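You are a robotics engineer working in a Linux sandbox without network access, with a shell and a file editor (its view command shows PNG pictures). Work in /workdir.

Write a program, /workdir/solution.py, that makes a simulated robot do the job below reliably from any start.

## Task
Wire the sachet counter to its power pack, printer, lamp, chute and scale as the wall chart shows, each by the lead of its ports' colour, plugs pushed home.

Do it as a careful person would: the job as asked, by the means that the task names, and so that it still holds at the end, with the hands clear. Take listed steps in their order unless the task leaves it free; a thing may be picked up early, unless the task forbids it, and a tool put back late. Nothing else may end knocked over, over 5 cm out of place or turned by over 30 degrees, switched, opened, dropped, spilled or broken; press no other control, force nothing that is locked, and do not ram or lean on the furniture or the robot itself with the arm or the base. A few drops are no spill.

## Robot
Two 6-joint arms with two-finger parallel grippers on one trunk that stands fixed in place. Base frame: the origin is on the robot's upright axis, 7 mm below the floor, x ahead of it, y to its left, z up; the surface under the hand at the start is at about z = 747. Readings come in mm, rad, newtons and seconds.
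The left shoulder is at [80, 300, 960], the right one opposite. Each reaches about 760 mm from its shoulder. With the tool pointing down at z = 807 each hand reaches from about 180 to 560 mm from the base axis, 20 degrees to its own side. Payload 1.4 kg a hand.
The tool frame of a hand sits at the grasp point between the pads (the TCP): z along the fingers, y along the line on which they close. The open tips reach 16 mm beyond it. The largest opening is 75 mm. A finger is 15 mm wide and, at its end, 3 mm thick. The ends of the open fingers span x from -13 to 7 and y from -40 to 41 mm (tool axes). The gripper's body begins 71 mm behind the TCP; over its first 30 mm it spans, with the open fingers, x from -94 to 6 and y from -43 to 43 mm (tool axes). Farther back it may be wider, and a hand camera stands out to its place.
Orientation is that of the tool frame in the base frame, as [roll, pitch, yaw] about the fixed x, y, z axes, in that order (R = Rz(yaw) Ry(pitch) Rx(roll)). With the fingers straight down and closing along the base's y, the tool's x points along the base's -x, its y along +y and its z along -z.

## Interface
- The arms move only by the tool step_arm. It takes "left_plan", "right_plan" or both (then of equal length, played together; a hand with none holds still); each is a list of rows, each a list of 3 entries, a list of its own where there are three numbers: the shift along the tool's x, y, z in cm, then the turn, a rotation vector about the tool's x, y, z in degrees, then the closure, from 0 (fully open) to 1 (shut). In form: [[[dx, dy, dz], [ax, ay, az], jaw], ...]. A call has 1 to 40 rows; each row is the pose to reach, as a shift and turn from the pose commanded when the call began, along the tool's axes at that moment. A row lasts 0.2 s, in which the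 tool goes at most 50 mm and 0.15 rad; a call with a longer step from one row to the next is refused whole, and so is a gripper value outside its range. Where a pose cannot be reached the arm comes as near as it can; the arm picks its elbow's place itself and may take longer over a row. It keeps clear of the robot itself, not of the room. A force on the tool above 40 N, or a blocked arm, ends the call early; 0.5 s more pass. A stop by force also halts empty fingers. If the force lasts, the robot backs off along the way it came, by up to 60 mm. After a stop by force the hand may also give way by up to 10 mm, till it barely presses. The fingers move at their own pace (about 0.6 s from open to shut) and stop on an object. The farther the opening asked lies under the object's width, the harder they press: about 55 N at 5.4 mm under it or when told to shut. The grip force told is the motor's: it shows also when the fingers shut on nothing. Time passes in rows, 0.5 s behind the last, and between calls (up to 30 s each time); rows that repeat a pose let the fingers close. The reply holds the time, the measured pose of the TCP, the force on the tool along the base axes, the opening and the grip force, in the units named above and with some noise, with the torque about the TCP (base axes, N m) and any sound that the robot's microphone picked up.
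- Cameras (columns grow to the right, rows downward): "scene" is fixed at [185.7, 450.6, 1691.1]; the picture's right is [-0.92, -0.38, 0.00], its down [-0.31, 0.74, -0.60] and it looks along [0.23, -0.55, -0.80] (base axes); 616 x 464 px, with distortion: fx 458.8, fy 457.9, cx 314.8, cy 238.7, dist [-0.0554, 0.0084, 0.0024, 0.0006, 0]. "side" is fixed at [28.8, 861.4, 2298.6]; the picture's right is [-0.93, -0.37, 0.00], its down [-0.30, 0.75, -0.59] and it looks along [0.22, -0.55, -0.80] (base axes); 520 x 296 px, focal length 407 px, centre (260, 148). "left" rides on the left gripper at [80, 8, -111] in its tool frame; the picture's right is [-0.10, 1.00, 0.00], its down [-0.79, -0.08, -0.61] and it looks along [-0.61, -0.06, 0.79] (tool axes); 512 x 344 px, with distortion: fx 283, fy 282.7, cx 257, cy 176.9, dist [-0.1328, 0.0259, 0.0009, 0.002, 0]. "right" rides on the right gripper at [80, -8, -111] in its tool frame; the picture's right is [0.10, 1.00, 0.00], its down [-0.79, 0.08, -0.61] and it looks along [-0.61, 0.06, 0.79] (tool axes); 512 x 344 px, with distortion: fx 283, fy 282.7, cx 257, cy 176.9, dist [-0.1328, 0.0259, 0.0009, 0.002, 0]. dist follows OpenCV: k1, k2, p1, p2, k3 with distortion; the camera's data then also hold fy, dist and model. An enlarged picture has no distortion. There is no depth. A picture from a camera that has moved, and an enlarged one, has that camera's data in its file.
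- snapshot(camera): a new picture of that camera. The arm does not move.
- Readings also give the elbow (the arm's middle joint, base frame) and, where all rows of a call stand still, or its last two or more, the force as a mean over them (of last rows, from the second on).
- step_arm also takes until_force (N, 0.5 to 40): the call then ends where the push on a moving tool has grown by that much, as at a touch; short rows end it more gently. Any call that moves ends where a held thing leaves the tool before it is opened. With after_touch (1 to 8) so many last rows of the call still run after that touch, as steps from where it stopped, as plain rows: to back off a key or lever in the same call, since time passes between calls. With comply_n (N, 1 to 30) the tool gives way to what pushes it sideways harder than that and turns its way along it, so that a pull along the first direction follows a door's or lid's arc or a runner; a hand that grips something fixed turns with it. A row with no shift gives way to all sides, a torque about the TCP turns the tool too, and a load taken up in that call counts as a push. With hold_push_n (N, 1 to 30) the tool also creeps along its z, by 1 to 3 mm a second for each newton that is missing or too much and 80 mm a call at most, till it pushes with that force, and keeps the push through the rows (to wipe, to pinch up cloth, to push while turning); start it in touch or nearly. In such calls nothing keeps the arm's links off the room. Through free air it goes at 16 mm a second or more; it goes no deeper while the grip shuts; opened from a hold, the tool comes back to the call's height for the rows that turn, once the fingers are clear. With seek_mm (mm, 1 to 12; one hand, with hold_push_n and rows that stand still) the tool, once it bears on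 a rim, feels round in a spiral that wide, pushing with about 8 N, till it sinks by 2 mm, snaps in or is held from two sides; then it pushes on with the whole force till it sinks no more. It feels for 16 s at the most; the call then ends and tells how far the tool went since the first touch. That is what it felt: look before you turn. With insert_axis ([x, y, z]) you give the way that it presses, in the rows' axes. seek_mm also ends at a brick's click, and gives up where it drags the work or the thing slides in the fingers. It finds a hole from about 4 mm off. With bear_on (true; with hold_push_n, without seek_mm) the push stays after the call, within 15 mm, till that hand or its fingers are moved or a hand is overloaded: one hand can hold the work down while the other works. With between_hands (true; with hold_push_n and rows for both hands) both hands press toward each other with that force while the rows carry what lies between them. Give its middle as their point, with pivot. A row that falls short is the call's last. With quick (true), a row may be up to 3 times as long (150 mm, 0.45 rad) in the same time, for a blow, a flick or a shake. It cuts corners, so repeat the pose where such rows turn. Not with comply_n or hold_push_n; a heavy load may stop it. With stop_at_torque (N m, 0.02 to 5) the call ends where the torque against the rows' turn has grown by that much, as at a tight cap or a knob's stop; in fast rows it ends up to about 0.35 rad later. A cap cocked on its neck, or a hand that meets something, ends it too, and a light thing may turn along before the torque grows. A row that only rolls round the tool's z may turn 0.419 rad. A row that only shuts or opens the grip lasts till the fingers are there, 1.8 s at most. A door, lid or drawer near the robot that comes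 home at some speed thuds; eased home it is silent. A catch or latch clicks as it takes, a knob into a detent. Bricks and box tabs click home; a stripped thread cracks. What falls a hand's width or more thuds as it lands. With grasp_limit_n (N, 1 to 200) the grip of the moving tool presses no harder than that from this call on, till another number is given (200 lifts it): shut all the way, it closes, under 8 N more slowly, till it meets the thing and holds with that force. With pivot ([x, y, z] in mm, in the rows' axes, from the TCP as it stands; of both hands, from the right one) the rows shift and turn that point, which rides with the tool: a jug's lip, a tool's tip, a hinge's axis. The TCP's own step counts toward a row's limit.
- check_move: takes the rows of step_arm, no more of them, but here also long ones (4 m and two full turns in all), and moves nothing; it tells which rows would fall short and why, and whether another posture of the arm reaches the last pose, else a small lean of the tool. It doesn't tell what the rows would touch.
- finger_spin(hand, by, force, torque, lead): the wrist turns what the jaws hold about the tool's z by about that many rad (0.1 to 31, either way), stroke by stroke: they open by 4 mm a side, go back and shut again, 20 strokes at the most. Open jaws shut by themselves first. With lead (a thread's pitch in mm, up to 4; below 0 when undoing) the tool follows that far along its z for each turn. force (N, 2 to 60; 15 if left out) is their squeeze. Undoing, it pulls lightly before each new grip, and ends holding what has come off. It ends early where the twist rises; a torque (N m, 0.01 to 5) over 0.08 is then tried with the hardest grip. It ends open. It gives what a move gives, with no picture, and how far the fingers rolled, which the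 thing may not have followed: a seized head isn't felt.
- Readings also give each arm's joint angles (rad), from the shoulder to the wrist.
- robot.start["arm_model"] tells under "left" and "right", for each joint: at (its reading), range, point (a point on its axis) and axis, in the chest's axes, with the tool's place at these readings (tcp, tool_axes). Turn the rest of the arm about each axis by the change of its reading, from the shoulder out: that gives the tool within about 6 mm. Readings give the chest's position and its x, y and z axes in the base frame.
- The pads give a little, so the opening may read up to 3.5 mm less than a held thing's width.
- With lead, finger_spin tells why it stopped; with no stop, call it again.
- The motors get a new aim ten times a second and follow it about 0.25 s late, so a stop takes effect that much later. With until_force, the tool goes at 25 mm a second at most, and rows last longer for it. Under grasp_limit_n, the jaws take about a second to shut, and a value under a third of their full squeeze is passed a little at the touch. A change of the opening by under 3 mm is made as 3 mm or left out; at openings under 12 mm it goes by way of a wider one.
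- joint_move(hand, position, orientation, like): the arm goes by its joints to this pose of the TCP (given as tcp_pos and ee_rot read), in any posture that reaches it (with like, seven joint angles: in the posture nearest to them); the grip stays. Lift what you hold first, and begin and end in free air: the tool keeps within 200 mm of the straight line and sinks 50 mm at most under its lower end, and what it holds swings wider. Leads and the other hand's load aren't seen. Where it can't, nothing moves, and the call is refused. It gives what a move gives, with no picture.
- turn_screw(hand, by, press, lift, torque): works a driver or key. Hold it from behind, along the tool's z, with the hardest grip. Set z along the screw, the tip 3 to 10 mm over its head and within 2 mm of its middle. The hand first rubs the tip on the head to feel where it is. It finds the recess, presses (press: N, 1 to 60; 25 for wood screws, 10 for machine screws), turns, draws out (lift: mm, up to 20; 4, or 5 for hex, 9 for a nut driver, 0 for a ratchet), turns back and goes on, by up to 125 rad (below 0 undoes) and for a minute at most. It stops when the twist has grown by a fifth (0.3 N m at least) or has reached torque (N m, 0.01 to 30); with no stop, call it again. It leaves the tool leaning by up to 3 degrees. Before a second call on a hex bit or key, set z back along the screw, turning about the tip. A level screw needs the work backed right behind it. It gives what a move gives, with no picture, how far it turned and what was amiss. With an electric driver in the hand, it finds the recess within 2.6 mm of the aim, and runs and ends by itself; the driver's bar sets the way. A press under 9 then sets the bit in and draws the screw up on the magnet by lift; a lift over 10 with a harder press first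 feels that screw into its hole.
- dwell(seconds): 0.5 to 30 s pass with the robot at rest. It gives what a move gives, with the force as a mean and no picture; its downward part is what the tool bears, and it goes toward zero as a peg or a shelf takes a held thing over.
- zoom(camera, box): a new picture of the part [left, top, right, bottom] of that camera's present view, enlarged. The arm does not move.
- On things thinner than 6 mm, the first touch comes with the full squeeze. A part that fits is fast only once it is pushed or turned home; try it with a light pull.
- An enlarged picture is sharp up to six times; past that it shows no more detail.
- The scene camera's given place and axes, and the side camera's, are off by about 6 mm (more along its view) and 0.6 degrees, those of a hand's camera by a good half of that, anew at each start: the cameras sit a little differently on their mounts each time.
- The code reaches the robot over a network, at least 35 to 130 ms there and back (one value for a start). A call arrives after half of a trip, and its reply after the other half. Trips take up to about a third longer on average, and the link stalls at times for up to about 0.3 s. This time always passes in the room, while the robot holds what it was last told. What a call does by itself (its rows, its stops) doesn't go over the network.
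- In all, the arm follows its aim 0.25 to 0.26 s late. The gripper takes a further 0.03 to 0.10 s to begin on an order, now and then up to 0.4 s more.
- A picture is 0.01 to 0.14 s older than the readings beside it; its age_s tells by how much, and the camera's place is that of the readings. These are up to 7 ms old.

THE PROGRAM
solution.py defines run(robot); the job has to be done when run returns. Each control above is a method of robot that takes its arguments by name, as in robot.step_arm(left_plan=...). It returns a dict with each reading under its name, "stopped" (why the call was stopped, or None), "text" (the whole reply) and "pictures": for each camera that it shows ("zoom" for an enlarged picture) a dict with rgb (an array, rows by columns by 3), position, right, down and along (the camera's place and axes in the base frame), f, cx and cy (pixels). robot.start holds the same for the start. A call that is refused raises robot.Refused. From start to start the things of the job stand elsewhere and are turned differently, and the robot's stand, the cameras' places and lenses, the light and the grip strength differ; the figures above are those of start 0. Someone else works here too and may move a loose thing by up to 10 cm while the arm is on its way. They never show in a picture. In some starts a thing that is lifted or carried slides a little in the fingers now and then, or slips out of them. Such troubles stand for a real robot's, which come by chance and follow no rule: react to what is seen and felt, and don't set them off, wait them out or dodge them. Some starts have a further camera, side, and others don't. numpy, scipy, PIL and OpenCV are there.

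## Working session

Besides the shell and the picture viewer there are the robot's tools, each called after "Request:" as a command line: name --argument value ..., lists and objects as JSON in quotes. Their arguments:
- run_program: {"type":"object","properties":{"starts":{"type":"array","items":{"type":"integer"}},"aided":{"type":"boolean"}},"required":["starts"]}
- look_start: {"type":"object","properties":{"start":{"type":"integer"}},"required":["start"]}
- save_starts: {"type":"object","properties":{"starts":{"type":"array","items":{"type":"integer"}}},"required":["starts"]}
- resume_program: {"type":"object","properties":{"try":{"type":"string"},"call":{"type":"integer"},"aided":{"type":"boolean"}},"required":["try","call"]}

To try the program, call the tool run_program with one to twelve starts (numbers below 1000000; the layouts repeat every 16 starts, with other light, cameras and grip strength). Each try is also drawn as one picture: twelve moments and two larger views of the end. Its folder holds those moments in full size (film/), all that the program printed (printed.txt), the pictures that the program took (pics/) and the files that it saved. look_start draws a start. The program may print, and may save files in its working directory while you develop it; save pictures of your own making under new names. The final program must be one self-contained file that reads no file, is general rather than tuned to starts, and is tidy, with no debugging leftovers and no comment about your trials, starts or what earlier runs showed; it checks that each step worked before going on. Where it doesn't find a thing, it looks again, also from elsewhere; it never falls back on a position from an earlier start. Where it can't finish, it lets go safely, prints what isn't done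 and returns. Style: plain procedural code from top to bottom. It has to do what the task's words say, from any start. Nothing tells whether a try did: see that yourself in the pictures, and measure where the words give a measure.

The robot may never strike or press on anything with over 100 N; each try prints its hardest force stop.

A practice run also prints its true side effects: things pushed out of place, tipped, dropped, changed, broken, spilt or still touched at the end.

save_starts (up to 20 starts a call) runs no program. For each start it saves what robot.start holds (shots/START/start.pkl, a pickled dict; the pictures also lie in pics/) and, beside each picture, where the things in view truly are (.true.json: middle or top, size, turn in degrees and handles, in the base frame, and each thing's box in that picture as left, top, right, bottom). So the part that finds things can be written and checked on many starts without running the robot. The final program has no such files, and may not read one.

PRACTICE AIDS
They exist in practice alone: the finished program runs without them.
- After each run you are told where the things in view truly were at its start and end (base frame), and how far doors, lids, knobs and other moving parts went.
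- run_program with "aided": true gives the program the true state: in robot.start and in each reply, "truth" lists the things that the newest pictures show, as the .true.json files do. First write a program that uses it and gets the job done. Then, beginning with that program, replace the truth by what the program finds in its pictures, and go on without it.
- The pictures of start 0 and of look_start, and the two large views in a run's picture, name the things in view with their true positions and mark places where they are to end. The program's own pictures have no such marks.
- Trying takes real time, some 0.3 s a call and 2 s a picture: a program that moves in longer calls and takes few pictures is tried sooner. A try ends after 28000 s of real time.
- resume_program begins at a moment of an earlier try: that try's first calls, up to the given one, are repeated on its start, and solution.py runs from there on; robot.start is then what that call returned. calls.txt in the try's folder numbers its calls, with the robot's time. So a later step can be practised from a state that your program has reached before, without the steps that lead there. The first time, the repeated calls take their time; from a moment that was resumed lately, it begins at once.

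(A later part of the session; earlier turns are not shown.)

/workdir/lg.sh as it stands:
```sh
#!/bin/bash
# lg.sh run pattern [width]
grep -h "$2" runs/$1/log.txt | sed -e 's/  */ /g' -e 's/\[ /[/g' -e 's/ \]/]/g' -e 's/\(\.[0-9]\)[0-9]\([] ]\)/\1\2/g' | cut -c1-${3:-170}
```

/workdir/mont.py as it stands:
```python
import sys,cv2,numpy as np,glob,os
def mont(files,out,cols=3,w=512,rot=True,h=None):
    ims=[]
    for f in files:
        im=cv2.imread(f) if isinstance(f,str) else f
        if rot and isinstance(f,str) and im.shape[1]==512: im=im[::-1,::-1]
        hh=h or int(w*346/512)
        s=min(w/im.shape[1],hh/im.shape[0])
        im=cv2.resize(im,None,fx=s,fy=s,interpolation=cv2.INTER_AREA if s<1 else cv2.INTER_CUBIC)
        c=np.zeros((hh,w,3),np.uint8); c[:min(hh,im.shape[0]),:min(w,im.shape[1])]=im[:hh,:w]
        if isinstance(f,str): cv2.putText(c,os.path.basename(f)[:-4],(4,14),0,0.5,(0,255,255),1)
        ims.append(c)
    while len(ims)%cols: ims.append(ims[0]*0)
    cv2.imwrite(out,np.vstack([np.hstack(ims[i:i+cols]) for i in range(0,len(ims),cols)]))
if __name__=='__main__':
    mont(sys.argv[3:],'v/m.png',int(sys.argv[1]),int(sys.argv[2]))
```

Request:
run_program --starts '[0,3,6,11,5,10]'

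```text
start 0: the program ran to its end; ended at 351 s after 331 calls; force stops 3, the hardest at 48 N; side effects: none; picture: runs/014_start0/film.png
truly, at the start (base frame, mm): black lead middle [291.0, 24.0, 750.0]; black plug middle [366.0, 216.0, 753.0], turned -2.0 degrees; black plug middle [212.0, -173.0, 753.0], turned 161.0 degrees; white lead middle [375.0, 27.0, 749.0]; white plug middle [389.0, 238.0, 753.0], turned 11.0 degrees; white plug middle [320.0, -181.0, 753.0], turned 169.0 degrees; yellow lead middle [230.0, -98.0, 750.0]; yellow plug middle [181.0, -308.0, 753.0], turned 180.0 degrees; red lead middle [397.0, -138.0, 749.0]; red plug middle [445.0, 74.0, 753.0], turned -13.0 degrees; red plug middle [375.0, -354.0, 753.0], turned -180.0 degrees; blue lead middle [286.0, -120.0, 749.0]; blue plug middle [343.0, 85.0, 753.0], turned -8.0 degrees; blue plug middle [281.0, -327.0, 753.0], turned -162.0 degrees; large check weight middle [531.0, 323.0, 779.0], turned -12.0 degrees; large check weight middle [541.0, 376.0, 779.0], turned -12.0 degrees
truly, at the end (base frame, mm): black lead middle [318.0, 144.0, 751.0]; black plug middle [376.0, 271.0, 753.0], turned -53.0 degrees; black plug middle [451.0, 41.0, 760.0], turned -91.0 degrees; white lead middle [377.0, 26.0, 749.0]; white plug middle [390.0, 240.0, 753.0], turned 7.0 degrees; white plug middle [322.0, -180.0, 753.0], turned 162.0 degrees; yellow lead middle [423.0, 28.0, 765.0]; yellow plug middle [446.0, -54.0, 787.0], turned -102.0 degrees; yellow plug middle [352.0, -66.0, 754.0], turned 150.0 degrees; red lead middle [397.0, -138.0, 749.0]; red plug middle [447.0, 74.0, 754.0], turned -11.0 degrees; red plug middle [375.0, -354.0, 753.0], turned 180.0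 degrees; blue lead middle [273.0, -213.0, 758.0]; blue plug middle [425.0, -152.0, 787.0], turned -102.0 degrees; blue plug middle [293.0, -378.0, 753.0], turned -138.0 degrees; large check weight middle [531.0, 323.0, 779.0], turned -12.0 degrees

start 3: the program ran to its end; ended at 263 s after 255 calls; force stops 0; side effects: none; picture: runs/014_start3/film.png
truly, at the start (base frame, mm): black lead middle [333.0, 90.0, 744.0]; black plug middle [360.0, 302.0, 746.0], turned -11.0 degrees; black plug middle [370.0, -116.0, 746.0], turned -155.0 degrees; white lead middle [404.0, -65.0, 742.0]; white plug middle [380.0, 145.0, 746.0], turned 21.0 degrees; white plug middle [372.0, -276.0, 746.0], turned 169.0 degrees; yellow lead middle [260.0, -65.0, 742.0]; yellow plug middle [211.0, 146.0, 746.0], turned 10.0 degrees; yellow plug middle [276.0, -278.0, 746.0], turned 171.0 degrees; red lead middle [433.0, 51.0, 742.0]; red plug middle [424.0, 264.0, 746.0], turned -9.0 degrees; red plug middle [472.0, -161.0, 746.0], turned -173.0 degrees; blue lead middle [313.0, -58.0, 742.0]; blue plug middle [299.0, 156.0, 746.0], turned 18.0 degrees; blue plug middle [301.0, -274.0, 746.0], turned 179.0 degrees; large check weight middle [460.0, 400.0, 771.0], turned 2.0 degrees
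truly, at the end (base frame, mm): black lead middle [352.0, 162.0, 752.0]; black plug middle [454.0, 312.0, 780.0], turned -88.0 degrees; black plug middle [350.0, -47.0, 746.0], turned -166.0 degrees; white lead middle [404.0, -65.0, 742.0]; white plug middle [380.0, 145.0, 746.0], turned 21.0 degrees; white plug middle [372.0, -276.0, 746.0], turned 169.0 degrees; yellow lead middle [326.0, -115.0, 751.0]; yellow plug middle [468.0, 14.0, 779.0], turned -87.0 degrees; yellow plug middle [277.0, -318.0, 746.0], turned -175.0 degrees; red lead middle [433.0, 51.0, 742.0]; red plug middle [424.0, 264.0, 746.0], turned -9.0 degrees; red plug middle [472.0, -161.0, 746.0], turned -173.0 degrees; blue lead middle [333.0, -215.0, 751.0]; blue plug middle [473.0, -85.0, 779.0], turned -88.0 degrees; blue plug middle [295.0, -418.0, 746.0], turned -175.0 degrees; large check weight middle [460.0, 400.0, 771.0], turned 2.0 degrees

start 6: the program crashed; ended at 207 s after 201 calls; force stops 0; side effects: none; picture: runs/014_start6/film.png
truly, at the start (base frame, mm): black lead middle [436.0, 150.0, 747.0]; black plug middle [407.0, 349.0, 749.0], turned -25.0 degrees; black plug middle [536.0, -37.0, 749.0], turned -146.0 degrees; white lead middle [377.0, 47.0, 748.0]; white plug middle [362.0, 240.0, 749.0], turned 6.0 degrees; white plug middle [485.0, -115.0, 749.0], turned -121.0 degrees; yellow lead middle [280.0, 48.0, 746.0]; yellow plug middle [280.0, 248.0, 749.0], turned -41.0 degrees; yellow plug middle [368.0, -147.0, 749.0], turned -145.0 degrees; red lead middle [479.0, 2.0, 746.0]; red plug middle [361.0, 181.0, 752.0], turned 44.0 degrees; red plug middle [543.0, -203.0, 749.0], turned -167.0 degrees; blue lead middle [376.0, 21.0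, 745.0]; blue plug middle [333.0, 232.0, 749.0], turned 19.0 degrees; blue plug middle [411.0, -193.0, 749.0], turned -168.0 degrees; large check weight middle [438.0, 487.0, 775.0], turned 13.0 degrees
truly, at the end (base frame, mm): black lead middle [436.0, 150.0, 747.0]; black plug middle [406.0, 349.0, 749.0], turned -25.0 degrees; black plug middle [536.0, -37.0, 749.0], turned -146.0 degrees; white lead middle [379.0, 106.0, 749.0]; white plug middle [366.0, 241.0, 749.0], turned 6.0 degrees; white plug middle [500.0, 145.0, 751.0], turned -42.0 degrees; yellow lead middle [280.0, 48.0, 746.0]; yellow plug middle [280.0, 248.0, 749.0], turned -41.0 degrees; yellow plug middle [368.0, -147.0, 749.0], turned -145.0 degrees; red lead middle [479.0, 2.0, 746.0]; red plug middle [361.0, 181.0, 752.0], turned 44.0 degrees; blue lead middle [376.0, 21.0, 745.0]; blue plug middle [333.0, 232.0, 749.0], turned 19.0 degrees; blue plug middle [411.0, -193.0, 749.0], turned -168.0 degrees; large check weight middle [438.0, 487.0, 775.0], turned 13.0 degrees; large check weight middle [425.0, 539.0, 775.0], turned 13.0 degrees
Traceback (most recent call last):
  File "solution.py", line 1125, in run
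    one(*best[1:])
    ~~~^^^^^^^^^^^
  File "solution.py", line 1105, in one
    travel(hand, tool(0, 12, [-85, port_place(port)[1], 70]))
    ~~~~~~^^^^^^^^^^^^^^^^^^^^^^^^^^^^^^^^^^^^^^^^^^^^^^^^^^^
  File "solution.py", line 720, in travel
    raise Trouble("no clear way for the %s arm" % hand)
<run_path>.Trouble: no clear way for the right arm

start 11: the program crashed; ended at 166 s after 160 calls; force stops 0; side effects: none; picture: runs/014_start11/film.png
truly, at the start (base frame, mm): black lead middle [384.0, 93.0, 746.0]; black plug middle [364.0, 287.0, 749.0], turned -18.0 degrees; black plug middle [351.0, -115.0, 750.0], turned 157.0 degrees; white lead middle [438.0, 28.0, 745.0]; white plug middle [438.0, 221.0, 750.0], turned -29.0 degrees; white plug middle [419.0, -183.0, 749.0], turned 162.0 degrees; yellow lead middle [281.0, -45.0, 745.0]; yellow plug middle [254.0, 169.0, 749.0], turned -11.0 degrees; yellow plug middle [312.0, -260.0, 749.0], turned -170.0 degrees; red lead middle [503.0, -73.0, 745.0]; red plug middle [506.0, 145.0, 749.0], turned -1.0 degrees; red plug middle [501.0, -291.0, 749.0], turned 178.0 degrees; blue lead middle [380.0, -7.0, 746.0]; blue plug middle [408.0, 208.0, 750.0], turned -12.0 degrees; blue plug middle [374.0, -224.0, 749.0], turned -180.0 degrees; large check weight middle [511.0, 410.0, 775.0], turned 2.0 degrees
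truly, at the end (base frame, mm): black lead middle [419.0, 154.0, 758.0]; black plug middle [505.0, 322.0, 782.0], turned -88.0 degrees; black plug middle [360.0, -51.0, 749.0], turned 161.0 degrees; white lead middle [438.0, 28.0, 745.0]; white plug middle [438.0, 221.0, 750.0], turned -29.0 degrees; white plug middle [419.0, -183.0, 749.0], turned 162.0 degrees; yellow lead middle [281.0, -45.0, 745.0]; yellow plug middle [254.0, 169.0, 749.0], turned -11.0 degrees; yellow plug middle [312.0, -260.0, 749.0], turned -170.0 degrees; red lead middle [503.0, -73.0, 745.0]; red plug middle [506.0, 145.0, 749.0], turned -1.0 degrees; red plug middle [501.0, -291.0, 749.0], turned 178.0 degrees; blue lead middle [385.0, -1.0, 746.0]; blue plug middle [410.0, 215.0, 749.0], turned -3.0 degrees; blue plug middle [374.0, -217.0, 749.0], turned -179.0 degrees; large check weight middle [511.0, 410.0, 775.0], turned 2.0 degrees
Traceback (most recent call last):
  File "solution.py", line 1125, in run
    one(*best[1:])
    ~~~^^^^^^^^^^^
  File "solution.py", line 1078, in one
    held = take(hand, colour, plug, G)
  File "solution.py", line 957, in take
    travel(hand, shifted(above @ grip, z=26))
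    ~~~~~~^^^^^^^^^^^^^^^^^^^^^^^^^^^^^^^^^^^
  File "solution.py", line 720, in travel
    raise Trouble("no clear way for the %s arm" % hand)
<run_path>.Trouble: no clear way for the right arm

start 5: the program ran to its end; ended at 276 s after 257 calls; force stops 0; side effects: none; picture: runs/014_start5/film.png
truly, at the start (base frame, mm): black lead middle [270.0, 15.0, 746.0]; black plug middle [326.0, 224.0, 748.0], turned -14.0 degrees; black plug middle [231.0, -196.0, 748.0], turned 176.0 degrees; white lead middle [397.0, -49.0, 744.0]; white plug middle [421.0, 165.0, 748.0], turned -7.0 degrees; white plug middle [372.0, -263.0, 748.0], turned 173.0 degrees; yellow lead middle [268.0, -96.0, 745.0]; yellow plug middle [279.0, 121.0, 748.0], turned -3.0 degrees; yellow plug middle [228.0, -309.0, 748.0], turned 162.0 degrees; red lead middle [412.0, 37.0, 747.0]; red plug middle [504.0, 226.0, 748.0], turned -28.0 degrees; red plug middle [435.0, -155.0, 749.0], turned -141.0 degrees; blue lead middle [374.0, -92.0, 745.0]; blue plug middle [369.0, 118.0, 748.0], turned 29.0 degrees; blue plug middle [285.0, -267.0, 748.0], turned 107.0 degrees; large check weight middle [528.0, 357.0, 774.0], turned -6.0 degrees
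truly, at the end (base frame, mm): black lead middle [299.0, 129.0, 742.0]; black plug middle [193.0, 171.0, 605.0], turned -4.0 degrees; black plug middle [490.0, 73.0, 783.0], turned -85.0 degrees; white lead middle [402.0, -49.0, 744.0]; white plug middle [422.0, 166.0, 748.0], turned -2.0 degrees; white plug middle [373.0, -262.0, 748.0], turned 171.0 degrees; yellow lead middle [397.0, 35.0, 764.0]; yellow plug middle [483.0, -26.0, 782.0], turned -96.0 degrees; yellow plug middle [328.0, -58.0, 749.0], turned -55.0 degrees; red lead middle [428.0, 38.0, 746.0]; red plug middle [502.0, 234.0, 749.0], turned -39.0 degrees; red plug middle [431.0, -176.0, 749.0], turned -167.0 degrees; blue lead middle [315.0, -222.0, 752.0]; blue plug middle [473.0, -126.0, 782.0], turned -96.0 degrees; blue plug middle [232.0, -411.0, 748.0], turned 151.0 degrees; large check weight middle [528.0, 357.0, 774.0], turned -6.0 degrees

start 10: the program crashed; ended at 159 s after 148 calls; force stops 0; side effects: none; picture: runs/014_start10/film.png
truly, at the start (base frame, mm): black lead middle [276.0, 40.0, 736.0]; black plug middle [308.0, 248.0, 737.0], turned -15.0 degrees; black plug middle [330.0, -157.0, 738.0], turned -142.0 degrees; white lead middle [460.0, 3.0, 734.0]; white plug middle [481.0, 214.0, 737.0], turned 18.0 degrees; white plug middle [459.0, -211.0, 737.0], turned -171.0 degrees; yellow lead middle [269.0, 5.0, 733.0]; yellow plug middle [268.0, 220.0, 737.0], turned -12.0 degrees; yellow plug middle [267.0, -210.0, 737.0], turned 170.0 degrees; red lead middle [440.0, 142.0, 733.0]; red plug middle [413.0, 355.0, 737.0], turned 16.0 degrees; red plug middle [408.0, -70.0, 737.0], turned 161.0 degrees; blue lead middle [358.0, -20.0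, 733.0]; blue plug middle [368.0, 197.0, 737.0], turned -3.0 degrees; blue plug middle [348.0, -237.0, 737.0], turned 177.0 degrees
truly, at the end (base frame, mm): black lead middle [310.0, 40.0, 734.0]; black plug middle [308.0, 255.0, 737.0], turned 2.0 degrees; black plug middle [326.0, -174.0, 737.0], turned -170.0 degrees; white lead middle [460.0, 3.0, 734.0]; white plug middle [481.0, 214.0, 737.0], turned 18.0 degrees; white plug middle [459.0, -211.0, 737.0], turned -171.0 degrees; yellow lead middle [336.0, -25.0, 744.0]; yellow plug middle [497.0, 83.0, 771.0], turned -94.0 degrees; yellow plug middle [265.0, -220.0, 737.0], turned -180.0 degrees; red lead middle [440.0, 142.0, 733.0]; red plug middle [413.0, 355.0, 737.0], turned 16.0 degrees; red plug middle [408.0, -70.0, 737.0], turned 161.0 degrees; blue lead middle [358.0, -20.0, 733.0]; blue plug middle [368.0, 197.0, 737.0], turned -3.0 degrees; blue plug middle [348.0, -237.0, 737.0], turned 177.0 degrees; large check weight middle [525.0, 467.0, 763.0], turned -3.0 degrees
Traceback (most recent call last):
  File "solution.py", line 1125, in run
    one(*best[1:])
    ~~~^^^^^^^^^^^
  File "solution.py", line 1105, in one
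    travel(hand, tool(0, 12, [-85, port_place(port)[1], 70]))
    ~~~~~~^^^^^^^^^^^^^^^^^^^^^^^^^^^^^^^^^^^^^^^^^^^^^^^^^^^
  File "solution.py", line 720, in travel
    raise Trouble("no clear way for the %s arm" % hand)
<run_path>.Trouble: no clear way for the right arm
```

```bash
cd /workdir; for s in 0 3 5 6 10 11; do echo == $s; ./lg.sh 014_start$s "PECK\|PUSH\|REST\|choose\|>>\|HELD\|BACK" 120; done
```

```text
== 0
[93.6|104] choose right blue [-143. 113. -33.5] 4 4
[118.7|123] HELD [0.2 -1.1 0.8 4.7 1.2 0.4] 16.0
[122.5|128] PECK blue [-2.5 -0.0 0.1] [0.0 2.3 0.4] [1.5 -0.6 1.2]
[124.3|129] PUSH 5 [5.1 1.5 1.5] [-3.4 -0.9 -1.3] [0.4 -0.5 0.3]
[125.9|130] PUSH 8 [6.8 2.0 1.2] [-7.4 -1.0 -1.2] [0.4 -0.1 0.2]
[127.4|131] PUSH 11 [7.0 1.7 0.8] [-11.1 -0.5 1.6] [0.4 -0.1 0.2]
[129.0|132] PUSH 14 [7.4 1.9 1.1] [-13.2 0.4 0.1] [0.6 -0.1 0.2]
[130.6|133] PUSH 18 [9.7 1.6 0.9] [-17.3 0.0 -1.5] [1.2 0.0 0.1]
[132.1|134] >> ['heard: snap']
[132.1|134] PUSH 22 [12.3 1.7 0.5] [-24.5 -0.3 -0.3] [0.9 -0.2 0.2]
[134.3|135] REST [11.8 1.6 1.3] [1.0 -0.2 -1.9]
[157.5|163] choose right yellow [-215. 124. -33.5] 2 2
[182.7|182] HELD [-0.7 -0.8 0.0 4.9 0.1 0.0] 12.0
[185.7|186] PECK yellow [-3.7 -0.4 -0.1] [0.5 -0.4 -0.8] [0.2 1.4 0.4]
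[187.5|187] PUSH 5 [4.2 0.1 0.7] [-4.4 -0.8 -0.5] [0.4 0.2 0.0]
[189.1|188] PUSH 8 [8.1 0.5 0.2] [-6.9 0.1 -1.3] [0.9 0.1 0.0]
[190.6|189] PUSH 11 [11.8 0.6 0.2] [-9.2 -0.6 -3.1] [0.8 -0.0 -0.1]
[192.2|190] >> ['heard: snap']
[192.2|190] PUSH 14 [13.2 0.9 0.1] [-16.2 -0.5 0.2] [1.1 -0.0 -0.0]
[194.0|191] REST [12.9 0.5 0.0] [-0.2 -1.9 -0.1]
[219.2|220] choose left black [-219. -165. -33.5] 0 1
[244.8|238] HELD [-0.4 -5.0 0.7 3.2 0.0 3.4] 12.0
[250.1|245] PECK black [-5.2 -0.1 -0.5] [-3.8 1.2 -5.3] [-0.1 0.2 -0.3]
[251.8|246] PUSH 5 [20.6 -4.0 14.7] [-3.4 0.8 -0.1] [-1.2 -4.5 0.7]
[253.6|247] PUSH 8 [19.2 -3.7 14.4] [-14.3 2.7 1.8] [-0.7 -3.6 0.8]
[255.2|248] PUSH 11 [19.9 -3.6 14.6] [-20.4 2.7 3.9] [-0.8 -3.5 0.8]
[256.8|249] PUSH 14 [19.7 -3.6 14.7] [-22.7 4.3 1.3] [-0.6 -3.5 1.0]
[258.5|250] PUSH 18 [20.3 -3.6 15.1] [-31.0 4.6 2.4] [-0.4 -3.7 1.0]
[260.3|251] PUSH 22 [20.7 -2.6 15.5] [-33.7 4.1 1.1] [0.3 -3.9 0.4]
[261.5|252] >> ['stopped in row 4 (left hand): the force on the tool passed its limit at 41 N (the readings are from aft
[261.5|252] PUSH 32 [15.7 1.4 13.7] [-0.2 -0.5 -0.8] [0.8 -2.2 0.3]
[262.6|253] REST [18.8 -0.9 17.0] [-3.7 0.5 0.9]
[264.2|254] BACK [0.8 4.9 10.9] [2.2 -0.9 -0.4]
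[264.2|255] HELD [0.1 -6.6 0.2 3.2 0.7 2.8] 1.7
[269.5|262] PECK black [6.1 0.8 5.6] [7.8 2.2 4.8] [-1.2 -1.4 -0.3]
[271.3|263] PUSH 5 [10.3 5.8 6.8] [-14.7 3.8 3.3] [0.0 -1.2 0.8]
[272.9|264] PUSH 8 [10.7 5.6 6.9] [-22.2 4.4 4.8] [0.2 -1.3 0.5]
[274.5|265] PUSH 11 [11. 5.8 7.3] [-23.0 2.9 3.3] [0.5 -1.3 0.3]
[276.1|266] PUSH 14 [11.6 6.7 7.8] [-24.6 3.1 0.9] [1.1 -1.6 0.2]
[277.8|267] PUSH 18 [12.3 6.6 8.3] [-30.3 4.8 2.] [1.3 -1.8 0.0]
[279.6|268] PUSH 22 [13.7 8.0 9.4] [-33.1 4.0 1.1] [2.2 -2.4 -0.3]
[280.6|269] >> ['stopped in row 3 (left hand): the force on the tool passed its limit at 47 N (the readings are from aft
[280.6|269] PUSH 32 [-1.8 15.6 5.1] [-4.1 2.3 0.4] [3.8 1.5 -1.3]
[281.8|270] REST [21.7 3.2 18.6] [-1.6 -1.5 2.4]
[282.8|271] BACK [9.0 9.5 5.6] [2.5 -0.8 -0.8]
[282.8|272] HELD [0.0 -2.6 0.0 3.0 1. 2.2] 1.7
[288.4|279] PECK black [13.2 -5.3 6.5] [17.0 -6.1 8.9] [-1.1 -3.8 0.2]
[290.2|280] PUSH 5 [25.1 -5.9 14.4] [-17.6 2.7 4.2] [-1.2 -4.5 0.7]
[291.8|281] PUSH 8 [24.8 -5.9 14.8] [-17.9 3.8 2.2] [-1.1 -4.6 0.6]
[293.4|282] PUSH 11 [24.9 -5.9 14.9] [-19.6 1.6 1.6] [-1.0 -4.7 0.6]
[295.0|283] PUSH 14 [24.9 -6.0 14.8] [-23.2 1.9 1.] [-0.9 -4.7 0.6]
[296.8|284] PUSH 18 [24.7 -5.9 14.7] [-23.8 1.2 -0.8] [-0.9 -4.8 0.6]
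[298.6|285] PUSH 22 [24.9 -5.8 14.5] [-28.1 0.5 -1.7] [-0.9 -4.9 0.7]
[299.8|286] >> ['stopped in row 4 (left hand): the arm was blocked (hand on something outside); the commanded pose is no
[299.8|286] PUSH 32 [16.4 -1.5 15.5] [-1.9 0.0 -0.3] [-0.7 -2.1 0.2]
[301.0|287] REST [23.3 -4.0 18.7] [-4.0 1.0 0.8]
[302.5|288] BACK [2.1 -1.4 8.8] [2.8 -0.4 -0.8]
[302.5|289] HELD [0.0 -5.0 -0.3 3.0 1.8 0.3] 1.7
[307.9|296] PECK black [7.9 -2.6 4.1] [10.1 0.2 4.6] [0.0 -3.6 0.9]
[309.6|297] PUSH 5 [19.0 -2.9 10.1] [-15.4 2.9 3.8] [0.3 -3.9 0.8]
[311.2|298] PUSH 8 [19.3 -2.6 10.5] [-18.4 3.0 2.5] [0.7 -4.1 0.4]
[312.8|299] PUSH 11 [19.7 -2.1 10.8] [-23.3 4.6 2.1] [0.9 -4.1 0.2]
[314.3|300] PUSH 14 [20.1 -1.5 11.1] [-25.8 4.5 4.4] [1.4 -4.2 -0.1]
[316.1|301] PUSH 18 [20.5 -1.4 10.7] [-29.6 4.4 3.9] [1.5 -4.5 -0.4]
[317.9|302] PUSH 22 [20.8 -1. 10.8] [-34.7 4.4 0.6] [1.8 -4.7 -0.7]
[318.9|303] >> ['stopped in row 3 (left hand): the force on the tool passed its limit at 48 N (the readings are from aft
[318.9|303] PUSH 32 [3.5 8.6 2.2] [-3.9 1.1 -0.6] [3.9 0.0 -2.2]
[320.1|304] REST [23.2 -2.9 15.5] [-4.6 -0.1 2.9]
[321.3|305] BACK [10.9 2.6 5.5] [2.2 -0.6 0.2]
[321.3|306] HELD [0.3 -4.4 -0.4 3.1 2.3 -0.4] 1.7
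[326.5|313] PECK black [16.6 -6.4 14.5] [23.1 -8.9 14.9] [-1.9 -5.5 0.7]
[328.3|314] PUSH 5 [23.3 -9.2 14.3] [-11.6 2.0 1.] [-1.5 -5.1 0.7]
[329.9|315] PUSH 8 [23.3 -9.0 14.3] [-16.2 1.9 0.3] [-1.3 -5.1 0.5]
[331.4|316] PUSH 11 [23.5 -8.7 14.5] [-16. 0.9 -1.3] [-1.1 -5.1 0.4]
[333.0|317] PUSH 14 [23.7 -8.6 14.4] [-18.4 1.9 -1.8] [-1.0 -5.2 0.4]
[334.8|318] PUSH 18 [24.0 -8.6 14.3] [-28.2 2.3 -0.9] [-0.9 -5.3 0.4]
[336.6|319] PUSH 22 [23.9 -8.2 14.2] [-29.3 2.6 -1.4] [-0.9 -5.3 0.4]
[337.8|320] >> ['stopped in row 4 (left hand): the arm was blocked (hand on something outside); the commanded pose is no
[337.8|320] PUSH 32 [16.3 -3.0 17.6] [-3.3 1.0 0.4] [-0.4 -2.8 -0.0]
[338.9|321] REST [20.9 -5.5 18.8] [-6.6 1.0 0.5]
[340.5|322] BACK [2.8 -2.1 10.3] [3.4 -0.9 -1.2]
== 3
[90.3|100] choose right blue [-176. 146. -33.5] 4 5
[116.4|119] HELD [-0.1 -1.3 0.7 4.3 0.4 0.7] 16.0
[120.9|125] PECK blue [-3.7 0.1 -0.1] [0.4 -0.2 -1.0] [0.4 -0.9 0.4]
[122.7|126] PUSH 5 [2.8 0.7 0.5] [-5.1 -0.4 -0.9] [0.2 -0.4 0.2]
[124.3|127] PUSH 8 [5.7 1.1 1.0] [-5.4 -0.4 -4.3] [0.3 -0.4 0.0]
[125.8|128] PUSH 11 [7.2 1.7 0.1] [-12.3 -0.9 -0.3] [0.2 -0.1 0.1]
[127.4|129] PUSH 14 [7.4 1.5 -0.1] [-12.9 0.5 -1.6] [0.5 0.0 0.0]
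[129.1|130] PUSH 18 [10.3 2.0 -0.3] [-13.0 1.6 -6.6] [0.7 -0.0 0.1]
[130.9|131] >> ['heard: snap']
[130.9|131] PUSH 22 [11.8 2.2 -1.1] [-23.4 -0.4 0.3] [0.8 -0.2 0.0]
[133.2|132] REST [12.4 0.4 1.1] [1.0 -1.0 -0.9]
[158.1|161] choose right yellow [-263. 139. -33.5] 2 4
[182.6|179] HELD [-0.8 -0.9 -0.0 3.7 -0.0 0.4] 11.2
[188.1|186] PECK yellow [-4.9 -0.2 0.1] [-0.6 1.8 1.] [0.9 -0.8 1.0]
[189.8|187] PUSH 5 [6.0 0.3 0.8] [-4.9 -2.7 -1.2] [0.2 -0.6 0.1]
[191.4|188] PUSH 8 [8.7 1.4 0.2] [-8.9 -1.3 -0.3] [0.2 -0.3 -0.0]
[192.9|189] >> ['heard: snap']
[192.9|189] PUSH 11 [11.3 1.8 0.2] [-10.2 -0.9 -0.7] [0.3 -0.5 -0.]
[194.5|190] REST [11.3 -0.1 0.8] [-0.8 -1.1 -1.4]
[220.3|219] choose left black [-110. 293. -33.5] 5 2
[239.6|236] HELD [-0.1 -0.1 0.3 1.5 0.0 -0.1] 11.2
[242.5|240] PECK black [-3.2 -0.0 0.1] [0.4 -0.4 -1.6] [0.1 -0.8 -0.1]
[244.2|241] PUSH 5 [3.4 -0.0 -0.1] [-6.9 1.5 0.9] [0.1 -0.1 -0.0]
[245.8|242] PUSH 8 [4.4 0.2 -0.2] [-11.1 0.4 2.] [0.1 0.1 0.0]
[247.4|243] PUSH 11 [5.0 0.3 -0.1] [-13.2 1.6 1.8] [0.2 0.3 0.0]
[248.9|244] PUSH 14 [5.3 0. -0.2] [-15.0 2. 2.] [0.2 0.2 0.0]
[250.7|245] PUSH 18 [7.6 0.4 0.2] [-15.2 1.7 -4.1] [0.2 -0.0 0.1]
[252.4|246] >> ['heard: snap']
[252.4|246] PUSH 22 [9.0 0.7 1.1] [-17.7 0.8 -6.] [0.1 -0.3 0.1]
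[254.8|247] REST [9.5 0.7 1.1] [-1.4 -0.2 -0.2]
== 5
[91.6|100] choose right blue [-138. 132. -33.5] 4 3
[118.6|119] HELD [-0.4 -1.4 0.8 4.4 0.3 0.7] 16.0
[122.4|124] PECK blue [-2.5 -0.2 0.2] [-0.3 0.6 -0.1] [1.0 -0.5 1.3]
[124.1|125] PUSH 5 [2.8 -0.0 1.4] [-4.2 0.0 -1.8] [0.3 -0.2 0.3]
[125.7|126] PUSH 8 [5.6 -0.2 1.5] [-8.5 -0.7 -0.8] [-0.0 -0.2 0.0]
[127.2|127] PUSH 11 [6.6 -0.5 1.2] [-10.9 -1.3 -0.7] [-0.0 -0.2 -0.0]
[128.8|128] PUSH 14 [6.9 -0.6 1.3] [-14.3 -1.3 0.] [0.0 -0.2 0.0]
[130.6|129] PUSH 18 [9.7 -1.2 1.5] [-14.1 -0.6 -2.7] [0.2 -0.4 -0.2]
[132.3|130] >> ['heard: snap']
[132.3|130] PUSH 22 [11.4 -1.4 1.1] [-24.5 -2.6 3.8] [-0. -0.6 0.0]
[134.5|131] REST [12.2 -1.2 1.5] [-0.2 -0.2 2.]
[158.7|159] choose right yellow [-226. 124. -33.5] 2 2
[183.8|177] HELD [0.6 -0.5 0.5 1.9 0.3 -3.5] 11.4
[186.8|181] PECK yellow [-3.7 0.3 0.3] [0.1 0.1 -0.1] [1.2 0. 1.2]
[188.5|182] PUSH 5 [5.6 -0.4 0.9] [-5.1 -0.9 0.] [0.6 -0.4 0.2]
[190.1|183] PUSH 8 [8. -0.5 0.9] [-7.7 -1.4 -0.2] [0.2 -0.4 -0.0]
[191.6|184] PUSH 11 [11.3 -0.8 1.5] [-9.9 -1.8 -0.9] [0.3 -0.5 -0.2]
[193.2|185] >> ['heard: snap']
[193.2|185] PUSH 14 [13.1 -0.9 1.3] [-15.9 -2.5 0.1] [0.1 -0.5 -0.4]
[195.0|186] REST [13.6 -0.9 1.2] [-2.3 0.3 -1.]
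[221.0|215] choose left black [-220. -196. -33.5] 0 1
[251.9|238] HELD [-0.1 -1.7 0.1 1.9 0.4 0.3] 11.4
[254.8|242] PECK black [-4.2 -0.2 0.4] [0.2 -1.7 0.5] [-0.7 -1.0 -0.6]
[256.6|243] PUSH 5 [1.1 -0.2 1.5] [-5.6 1.1 -1.5] [-0.3 -0.3 -0.4]
[258.2|244] PUSH 8 [1.6 0.0 1.4] [-8.9 -0.2 -0.3] [-0.3 0.2 -0.3]
[259.8|245] PUSH 11 [2.7 0.2 0.7] [-9.4 0.5 -1.9] [-0.2 0.1 -0.3]
[261.4|246] PUSH 14 [4.9 0.6 0.2] [-12.3 1.1 -1.6] [-0.4 -0.1 -0.2]
[263.1|247] >> ['heard: snap']
[263.1|247] PUSH 18 [9.6 0.4 0.7] [-17.6 0.2 -3.3] [-0.6 -0.6 0.1]
[265.3|248] REST [9.2 -0.5 1.6] [-0.9 -0.2 -3.2]
== 6
[93.5|100] choose right white [-99. -210. -33.5] 1 3
[115.1|118] HELD [-0.4 0.9 0.3 4.3 0.3 0.1] 16.0
[119.5|124] PECK white [-3.2 -0.1 0.8] [-1.2 -1.5 -3.3] [0.6 -0.6 0.6]
[121.3|125] PUSH 5 [1.7 -3.9 -0.1] [-7.6 -2.7 -0.1] [-0.6 0.4 0.0]
[122.8|126] PUSH 8 [1.5 -4.3 -0.2] [-12.1 -3.2 0.8] [-1. 0.7 0.0]
[124.4|127] PUSH 11 [1.7 -3.9 0.0] [-16.9 -3.3 0.7] [-0.9 0.6 -0.1]
[125.9|128] PUSH 14 [1.7 -4.2 0.7] [-16.7 -2.9 1.1] [-1.4 1.0 -0.2]
[127.7|129] PUSH 18 [1.6 -4.6 0.7] [-19.6 -0.4 1.] [-1.3 0.8 -0.3]
[129.4|130] PUSH 22 [1.5 -4.8 0.5] [-23.3 -1.8 0.9] [-1.3 0.8 -0.4]
[130.9|131] >> ['stopped in row 5 (right hand): the arm was blocked; the commanded pose is now the measured one']
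[130.9|131] PUSH 32 [-7.0 -20.1 -3.1] [-3.1 -1.4 1.7] [-2.1 4.8 -0.6]
[132.0|132] REST [2.6 -18.3 -15.7] [-0.0 2.0 -1.7]
[132.8|133] BACK [1.9 -17.1 -11.2] [2.6 3.4 -1.7]
[132.8|134] HELD [-0.0 1.3 0.1 4.5 0.1 0.5] 16.0
[138.1|141] PECK white [2.6 2.2 2.4] [1.5 5.3 2.6] [-0.4 -2.3 1.2]
[139.8|142] PUSH 5 [0.7 4.6 1.4] [-12.5 -3.8 1.8] [-1.6 -1.4 1.0]
[141.4|143] PUSH 8 [0.8 4.8 2.0] [-16.1 -3.2 1.4] [-1.6 -1.4 0.8]
[143.0|144] PUSH 11 [1.0 4.8 2.2] [-18.9 -4.8 1.5] [-1.6 -1.5 0.7]
[144.5|145] PUSH 14 [0.8 4.7 2.5] [-20.2 -2.7 1.3] [-1.6 -1.6 0.7]
[146.3|146] PUSH 18 [0.8 4.5 2.7] [-21.5 -1.6 0.9] [-1.7 -1.7 0.6]
[148.2|147] REST [2.7 3.5 2.6] [-1.4 0.1 0.5]
[149.4|148] BACK [1.3 6.8 -6.6] [0.8 1.7 -0.4]
[149.4|149] HELD [0.3 0.6 0.1 5.2 0.4 0.2] 16.0
[154.5|156] PECK white [3.0 2.1 4.8] [2.1 4.9 3.7] [-0.9 -1.6 0.0]
[156.2|157] PUSH 5 [1.8 4.5 3.1] [-15.1 -4.2 2.2] [-1.6 -1.5 0.3]
[157.8|158] PUSH 8 [2.1 4.5 3.9] [-13.7 -1.8 2.6] [-1.6 -1.6 0.3]
[159.3|159] PUSH 11 [1.9 4.2 4.2] [-17.6 -1.5 0.2] [-1.7 -1.5 0.4]
[160.9|160] PUSH 14 [2.3 4.4 4.2] [-20.4 -0.9 4.5] [-1.9 -1.7 0.5]
[162.6|161] PUSH 18 [1.8 4.3 4.2] [-23.9 -0.3 3.2] [-1.9 -1.8 0.5]
[164.4|162] PUSH 22 [1.6 4.4 4.3] [-28.1 -0.7 1.8] [-1.9 -2.1 0.5]
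[165.6|163] >> ['stopped in row 4 (right hand): the arm was blocked; the commanded pose is now the measured one']
[165.6|163] PUSH 32 [-7.5 -17.9 1.] [-3.9 -3.8 -0.3] [-3.1 2.2 -0.0]
[166.8|164] REST [3.4 -7.2 -10.6] [0.6 2.4 -1.8]
[167.5|165] BACK [3.3 -7.0 -7.7] [2.5 2.6 -1.5]
[167.5|166] HELD [0.2 0.4 0.1 5.9 -0.1 -0.] 16.0
[172.8|173] PECK white [3.4 7.9 5.0] [2.9 10.0 0.9] [-0.7 -1.7 -0.1]
[174.6|174] PUSH 5 [2.6 11.1 1.6] [-15.6 -3.9 2.4] [-1.7 -1.6 0.7]
[176.1|175] PUSH 8 [2.3 11.2 1.5] [-15.7 -3.6 1.4] [-2.0 -1.6 0.7]
[177.7|176] PUSH 11 [2.2 11.8 1.2] [-15.2 0.7 3.] [-1.8 -1.9 0.9]
[179.2|177] PUSH 14 [2.1 11.3 1.0] [-18.7 0.3 2.3] [-1.9 -2.0 0.9]
[181.0|178] PUSH 18 [2.0 11.2 1.2] [-23. -0.4 2.1] [-2.0 -2.1 0.8]
[182.7|179] PUSH 22 [1.7 11.0 1.0] [-25.8 1.0 2.2] [-1.8 -2.5 0.9]
[184.0|180] >> ['stopped in row 4 (right hand): the arm was blocked; the commanded pose is now the measured one']
[184.0|180] PUSH 32 [2.4 -9.6 6.7] [-8.3 -4.5 2.1] [-1.9 -0.4 0.0]
[185.1|181] REST [3.1 -4.9 4.9] [-1.1 0.7 0.6]
[186.3|182] BACK [-5.6 -5.4 -12.5] [2.8 2.9 -2.3]
[186.3|183] HELD [-0.0 0.5 0.0 6.5 0.0 1.3] 16.0
[191.7|190] PECK white [3.1 7.0 1.9] [3.3 7.5 0.4] [-0.5 -1.0 -0.1]
[193.5|191] PUSH 5 [3.7 7.2 0.4] [-13. -4.5 2.8] [-1.3 -1.1 0.4]
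[195.0|192] PUSH 8 [3.4 7.4 0.8] [-14.0 -3.3 1.6] [-1.4 -1.3 0.6]
[196.6|193] PUSH 11 [3.6 7.0 0.9] [-15.1 -0.4 3.6] [-1.4 -1.3 0.6]
[198.1|194] PUSH 14 [3.7 6.7 0.7] [-18.9 -0.4 2.5] [-1.7 -1.5 0.7]
[199.9|195] PUSH 18 [3.1 6.8 0.7] [-20.7 0.5 2.] [-1.6 -1.8 0.7]
[201.6|196] PUSH 22 [2.7 6.4 0.1] [-27.3 -2.1 3.5] [-1.6 -2.0 0.7]
[203.0|197] >> ['stopped in row 4 (right hand): the arm was blocked; the commanded pose is now the measured one']
[203.0|197] PUSH 32 [-2.6 -12.4 -2.0] [-2.3 -1.8 0.9] [-2.5 1.7 0.3]
[204.1|198] REST [4.8 -7.4 -16.3] [1.2 2.4 -1.3]
[205.1|199] BACK [3.4 -7.7 -7.9] [2.0 1.0 -0.5]
== 10
[100.3|103] choose right yellow [-250. 120. -33.5] 2 4
[128.7|123] HELD [0.4 -1.3 1.1 5.0 -0.0 0.8] 11.5
[133.4|129] PECK yellow [-4.3 0.1 0.1] [0.6 -2.5 -0.4] [0.6 0.5 0.7]
[135.2|130] PUSH 5 [0.5 -3.2 -0.7] [-5.9 -1.9 1.8] [-0.5 1.2 0.4]
[136.8|131] PUSH 8 [0.8 -3.6 -0.7] [-10.6 -1.4 -0.4] [-0.6 1.1 0.3]
[138.4|132] PUSH 11 [0.5 -3.4 -0.5] [-12.8 -0.4 -0.3] [-0.6 1.1 0.3]
[140.0|133] PUSH 14 [0.3 -3.7 -0.5] [-12.9 1.0 -0.4] [-0.5 1.0 0.1]
[141.6|134] PUSH 18 [-0.0 -3.9 -0.6] [-18.1 1.7 0.7] [-0.6 0.9 0.1]
[143.6|135] REST [-4.1 -8.1 -9.4] [1.1 1.9 -0.1]
[144.6|136] BACK [-15.2 -9.0 -15.1] [2.7 3.7 -1.3]
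[144.6|137] HELD [0.5 -1.6 0.7 5.0 0.1 0.7] 11.5
[147.8|141] PECK yellow [-3.6 0.2 -0.6] [2.0 -0.8 0.4] [0.4 -0.5 0.4]
[149.6|142] PUSH 5 [6.7 -0.8 -0.2] [-3.7 0.3 -1.5] [-0.2 -0.3 -0.0]
[151.2|143] PUSH 8 [9.4 -1.3 -0.5] [-8.9 -3.2 -0.4] [-0.1 -0.1 -0.4]
[152.8|144] PUSH 11 [10.7 -1.5 -0.7] [-11.5 -2.3 -0.8] [-0.1 0.1 -0.2]
[154.4|145] >> ['heard: snap']
[154.4|145] PUSH 14 [14.1 -1.6 -0.8] [-16.8 -2.6 0.5] [-0.1 -0.2 -0.4]
[156.2|146] REST [14.7 -1.1 -0.4] [-0. -1.7 -1.1]
== 11
[98.4|100] choose left black [-157. 269. -33.5] 5 5
[118.8|117] HELD [-0.0 -0.3 0.0 -0.1 -0.0 -0.2] 11.4
[122.8|122] PECK black [-4.1 0.0 -0.4] [1.0 0.1 -1.3] [0.1 -0.3 0.1]
[124.6|123] PUSH 5 [3.2 -0.2 0.1] [-5.2 0.7 -1.9] [0.1 -0.4 0.2]
[126.2|124] PUSH 8 [3.3 -0.7 0.1] [-6.5 0.4 -2.1] [0.1 -0.3 -0.0]
[127.8|125] PUSH 11 [5.7 -0.1 -0.1] [-6.9 0.5 -5.4] [0.1 -0.4 0.0]
[129.4|126] PUSH 14 [7.8 0.1 -0.6] [-10.7 -0.0 -3.3] [0.2 -0.6 -0.0]
[131.2|127] >> ['heard: snap']
[131.2|127] PUSH 18 [10.7 -0.0 -1.0] [-16.7 0.0 -3.1] [0.1 -0.9 -0.0]
[133.4|128] REST [10.5 0.4 0.] [-0.1 -1. 1.3]
[159.3|156] choose right yellow [-226. -277. -33.5] 7 2
```

```bash
cd /workdir; ls runs/014_start5/film runs/014_start5/dbg; python3 mont.py 1 1080 runs/014_start5/dbg/*map.jpg
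```

```text
runs/014_start5/dbg:
0100_map.jpg
0105_fit.jpg
0108_fit.jpg
0114_fit.jpg
0119_fit.jpg
0137_fit.jpg
0159_map.jpg
0164_fit.jpg
0167_fit.jpg
0173_fit.jpg
0177_fit.jpg
0192_fit.jpg
0215_map.jpg
0221_fit.jpg
0224_fit.jpg
0233_fit.jpg
0238_fit.jpg
0254_fit.jpg

runs/014_start5/film:
00_0s.png
01_20s.png
02_38s.png
03_58s.png
04_77s.png
05_98s.png
06_124s.png
07_147s.png
08_174s.png
09_206s.png
10_244s.png
11_276s.png
```

View /workdir/v/m.png

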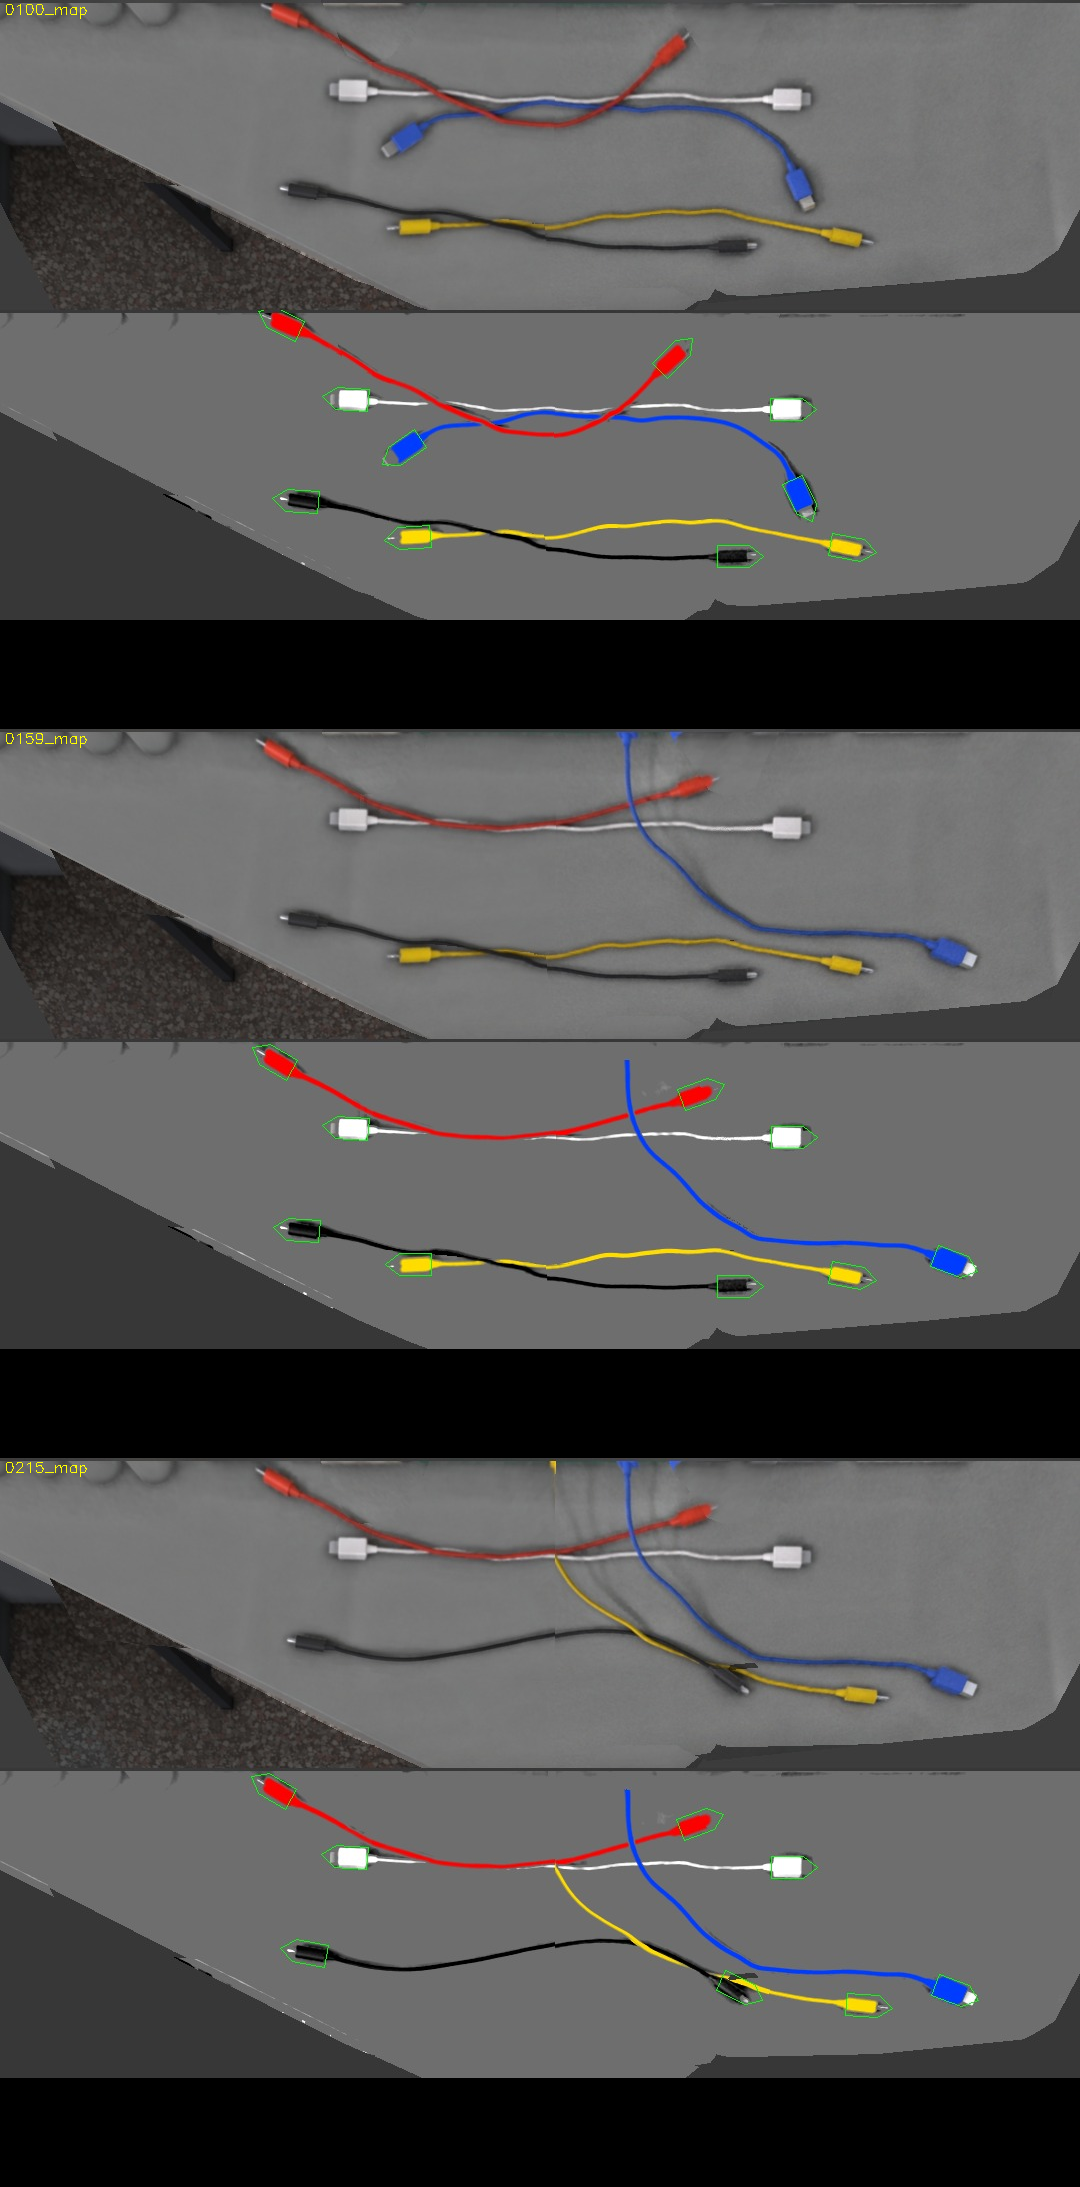

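View /workdir/runs/014_start5/film.png

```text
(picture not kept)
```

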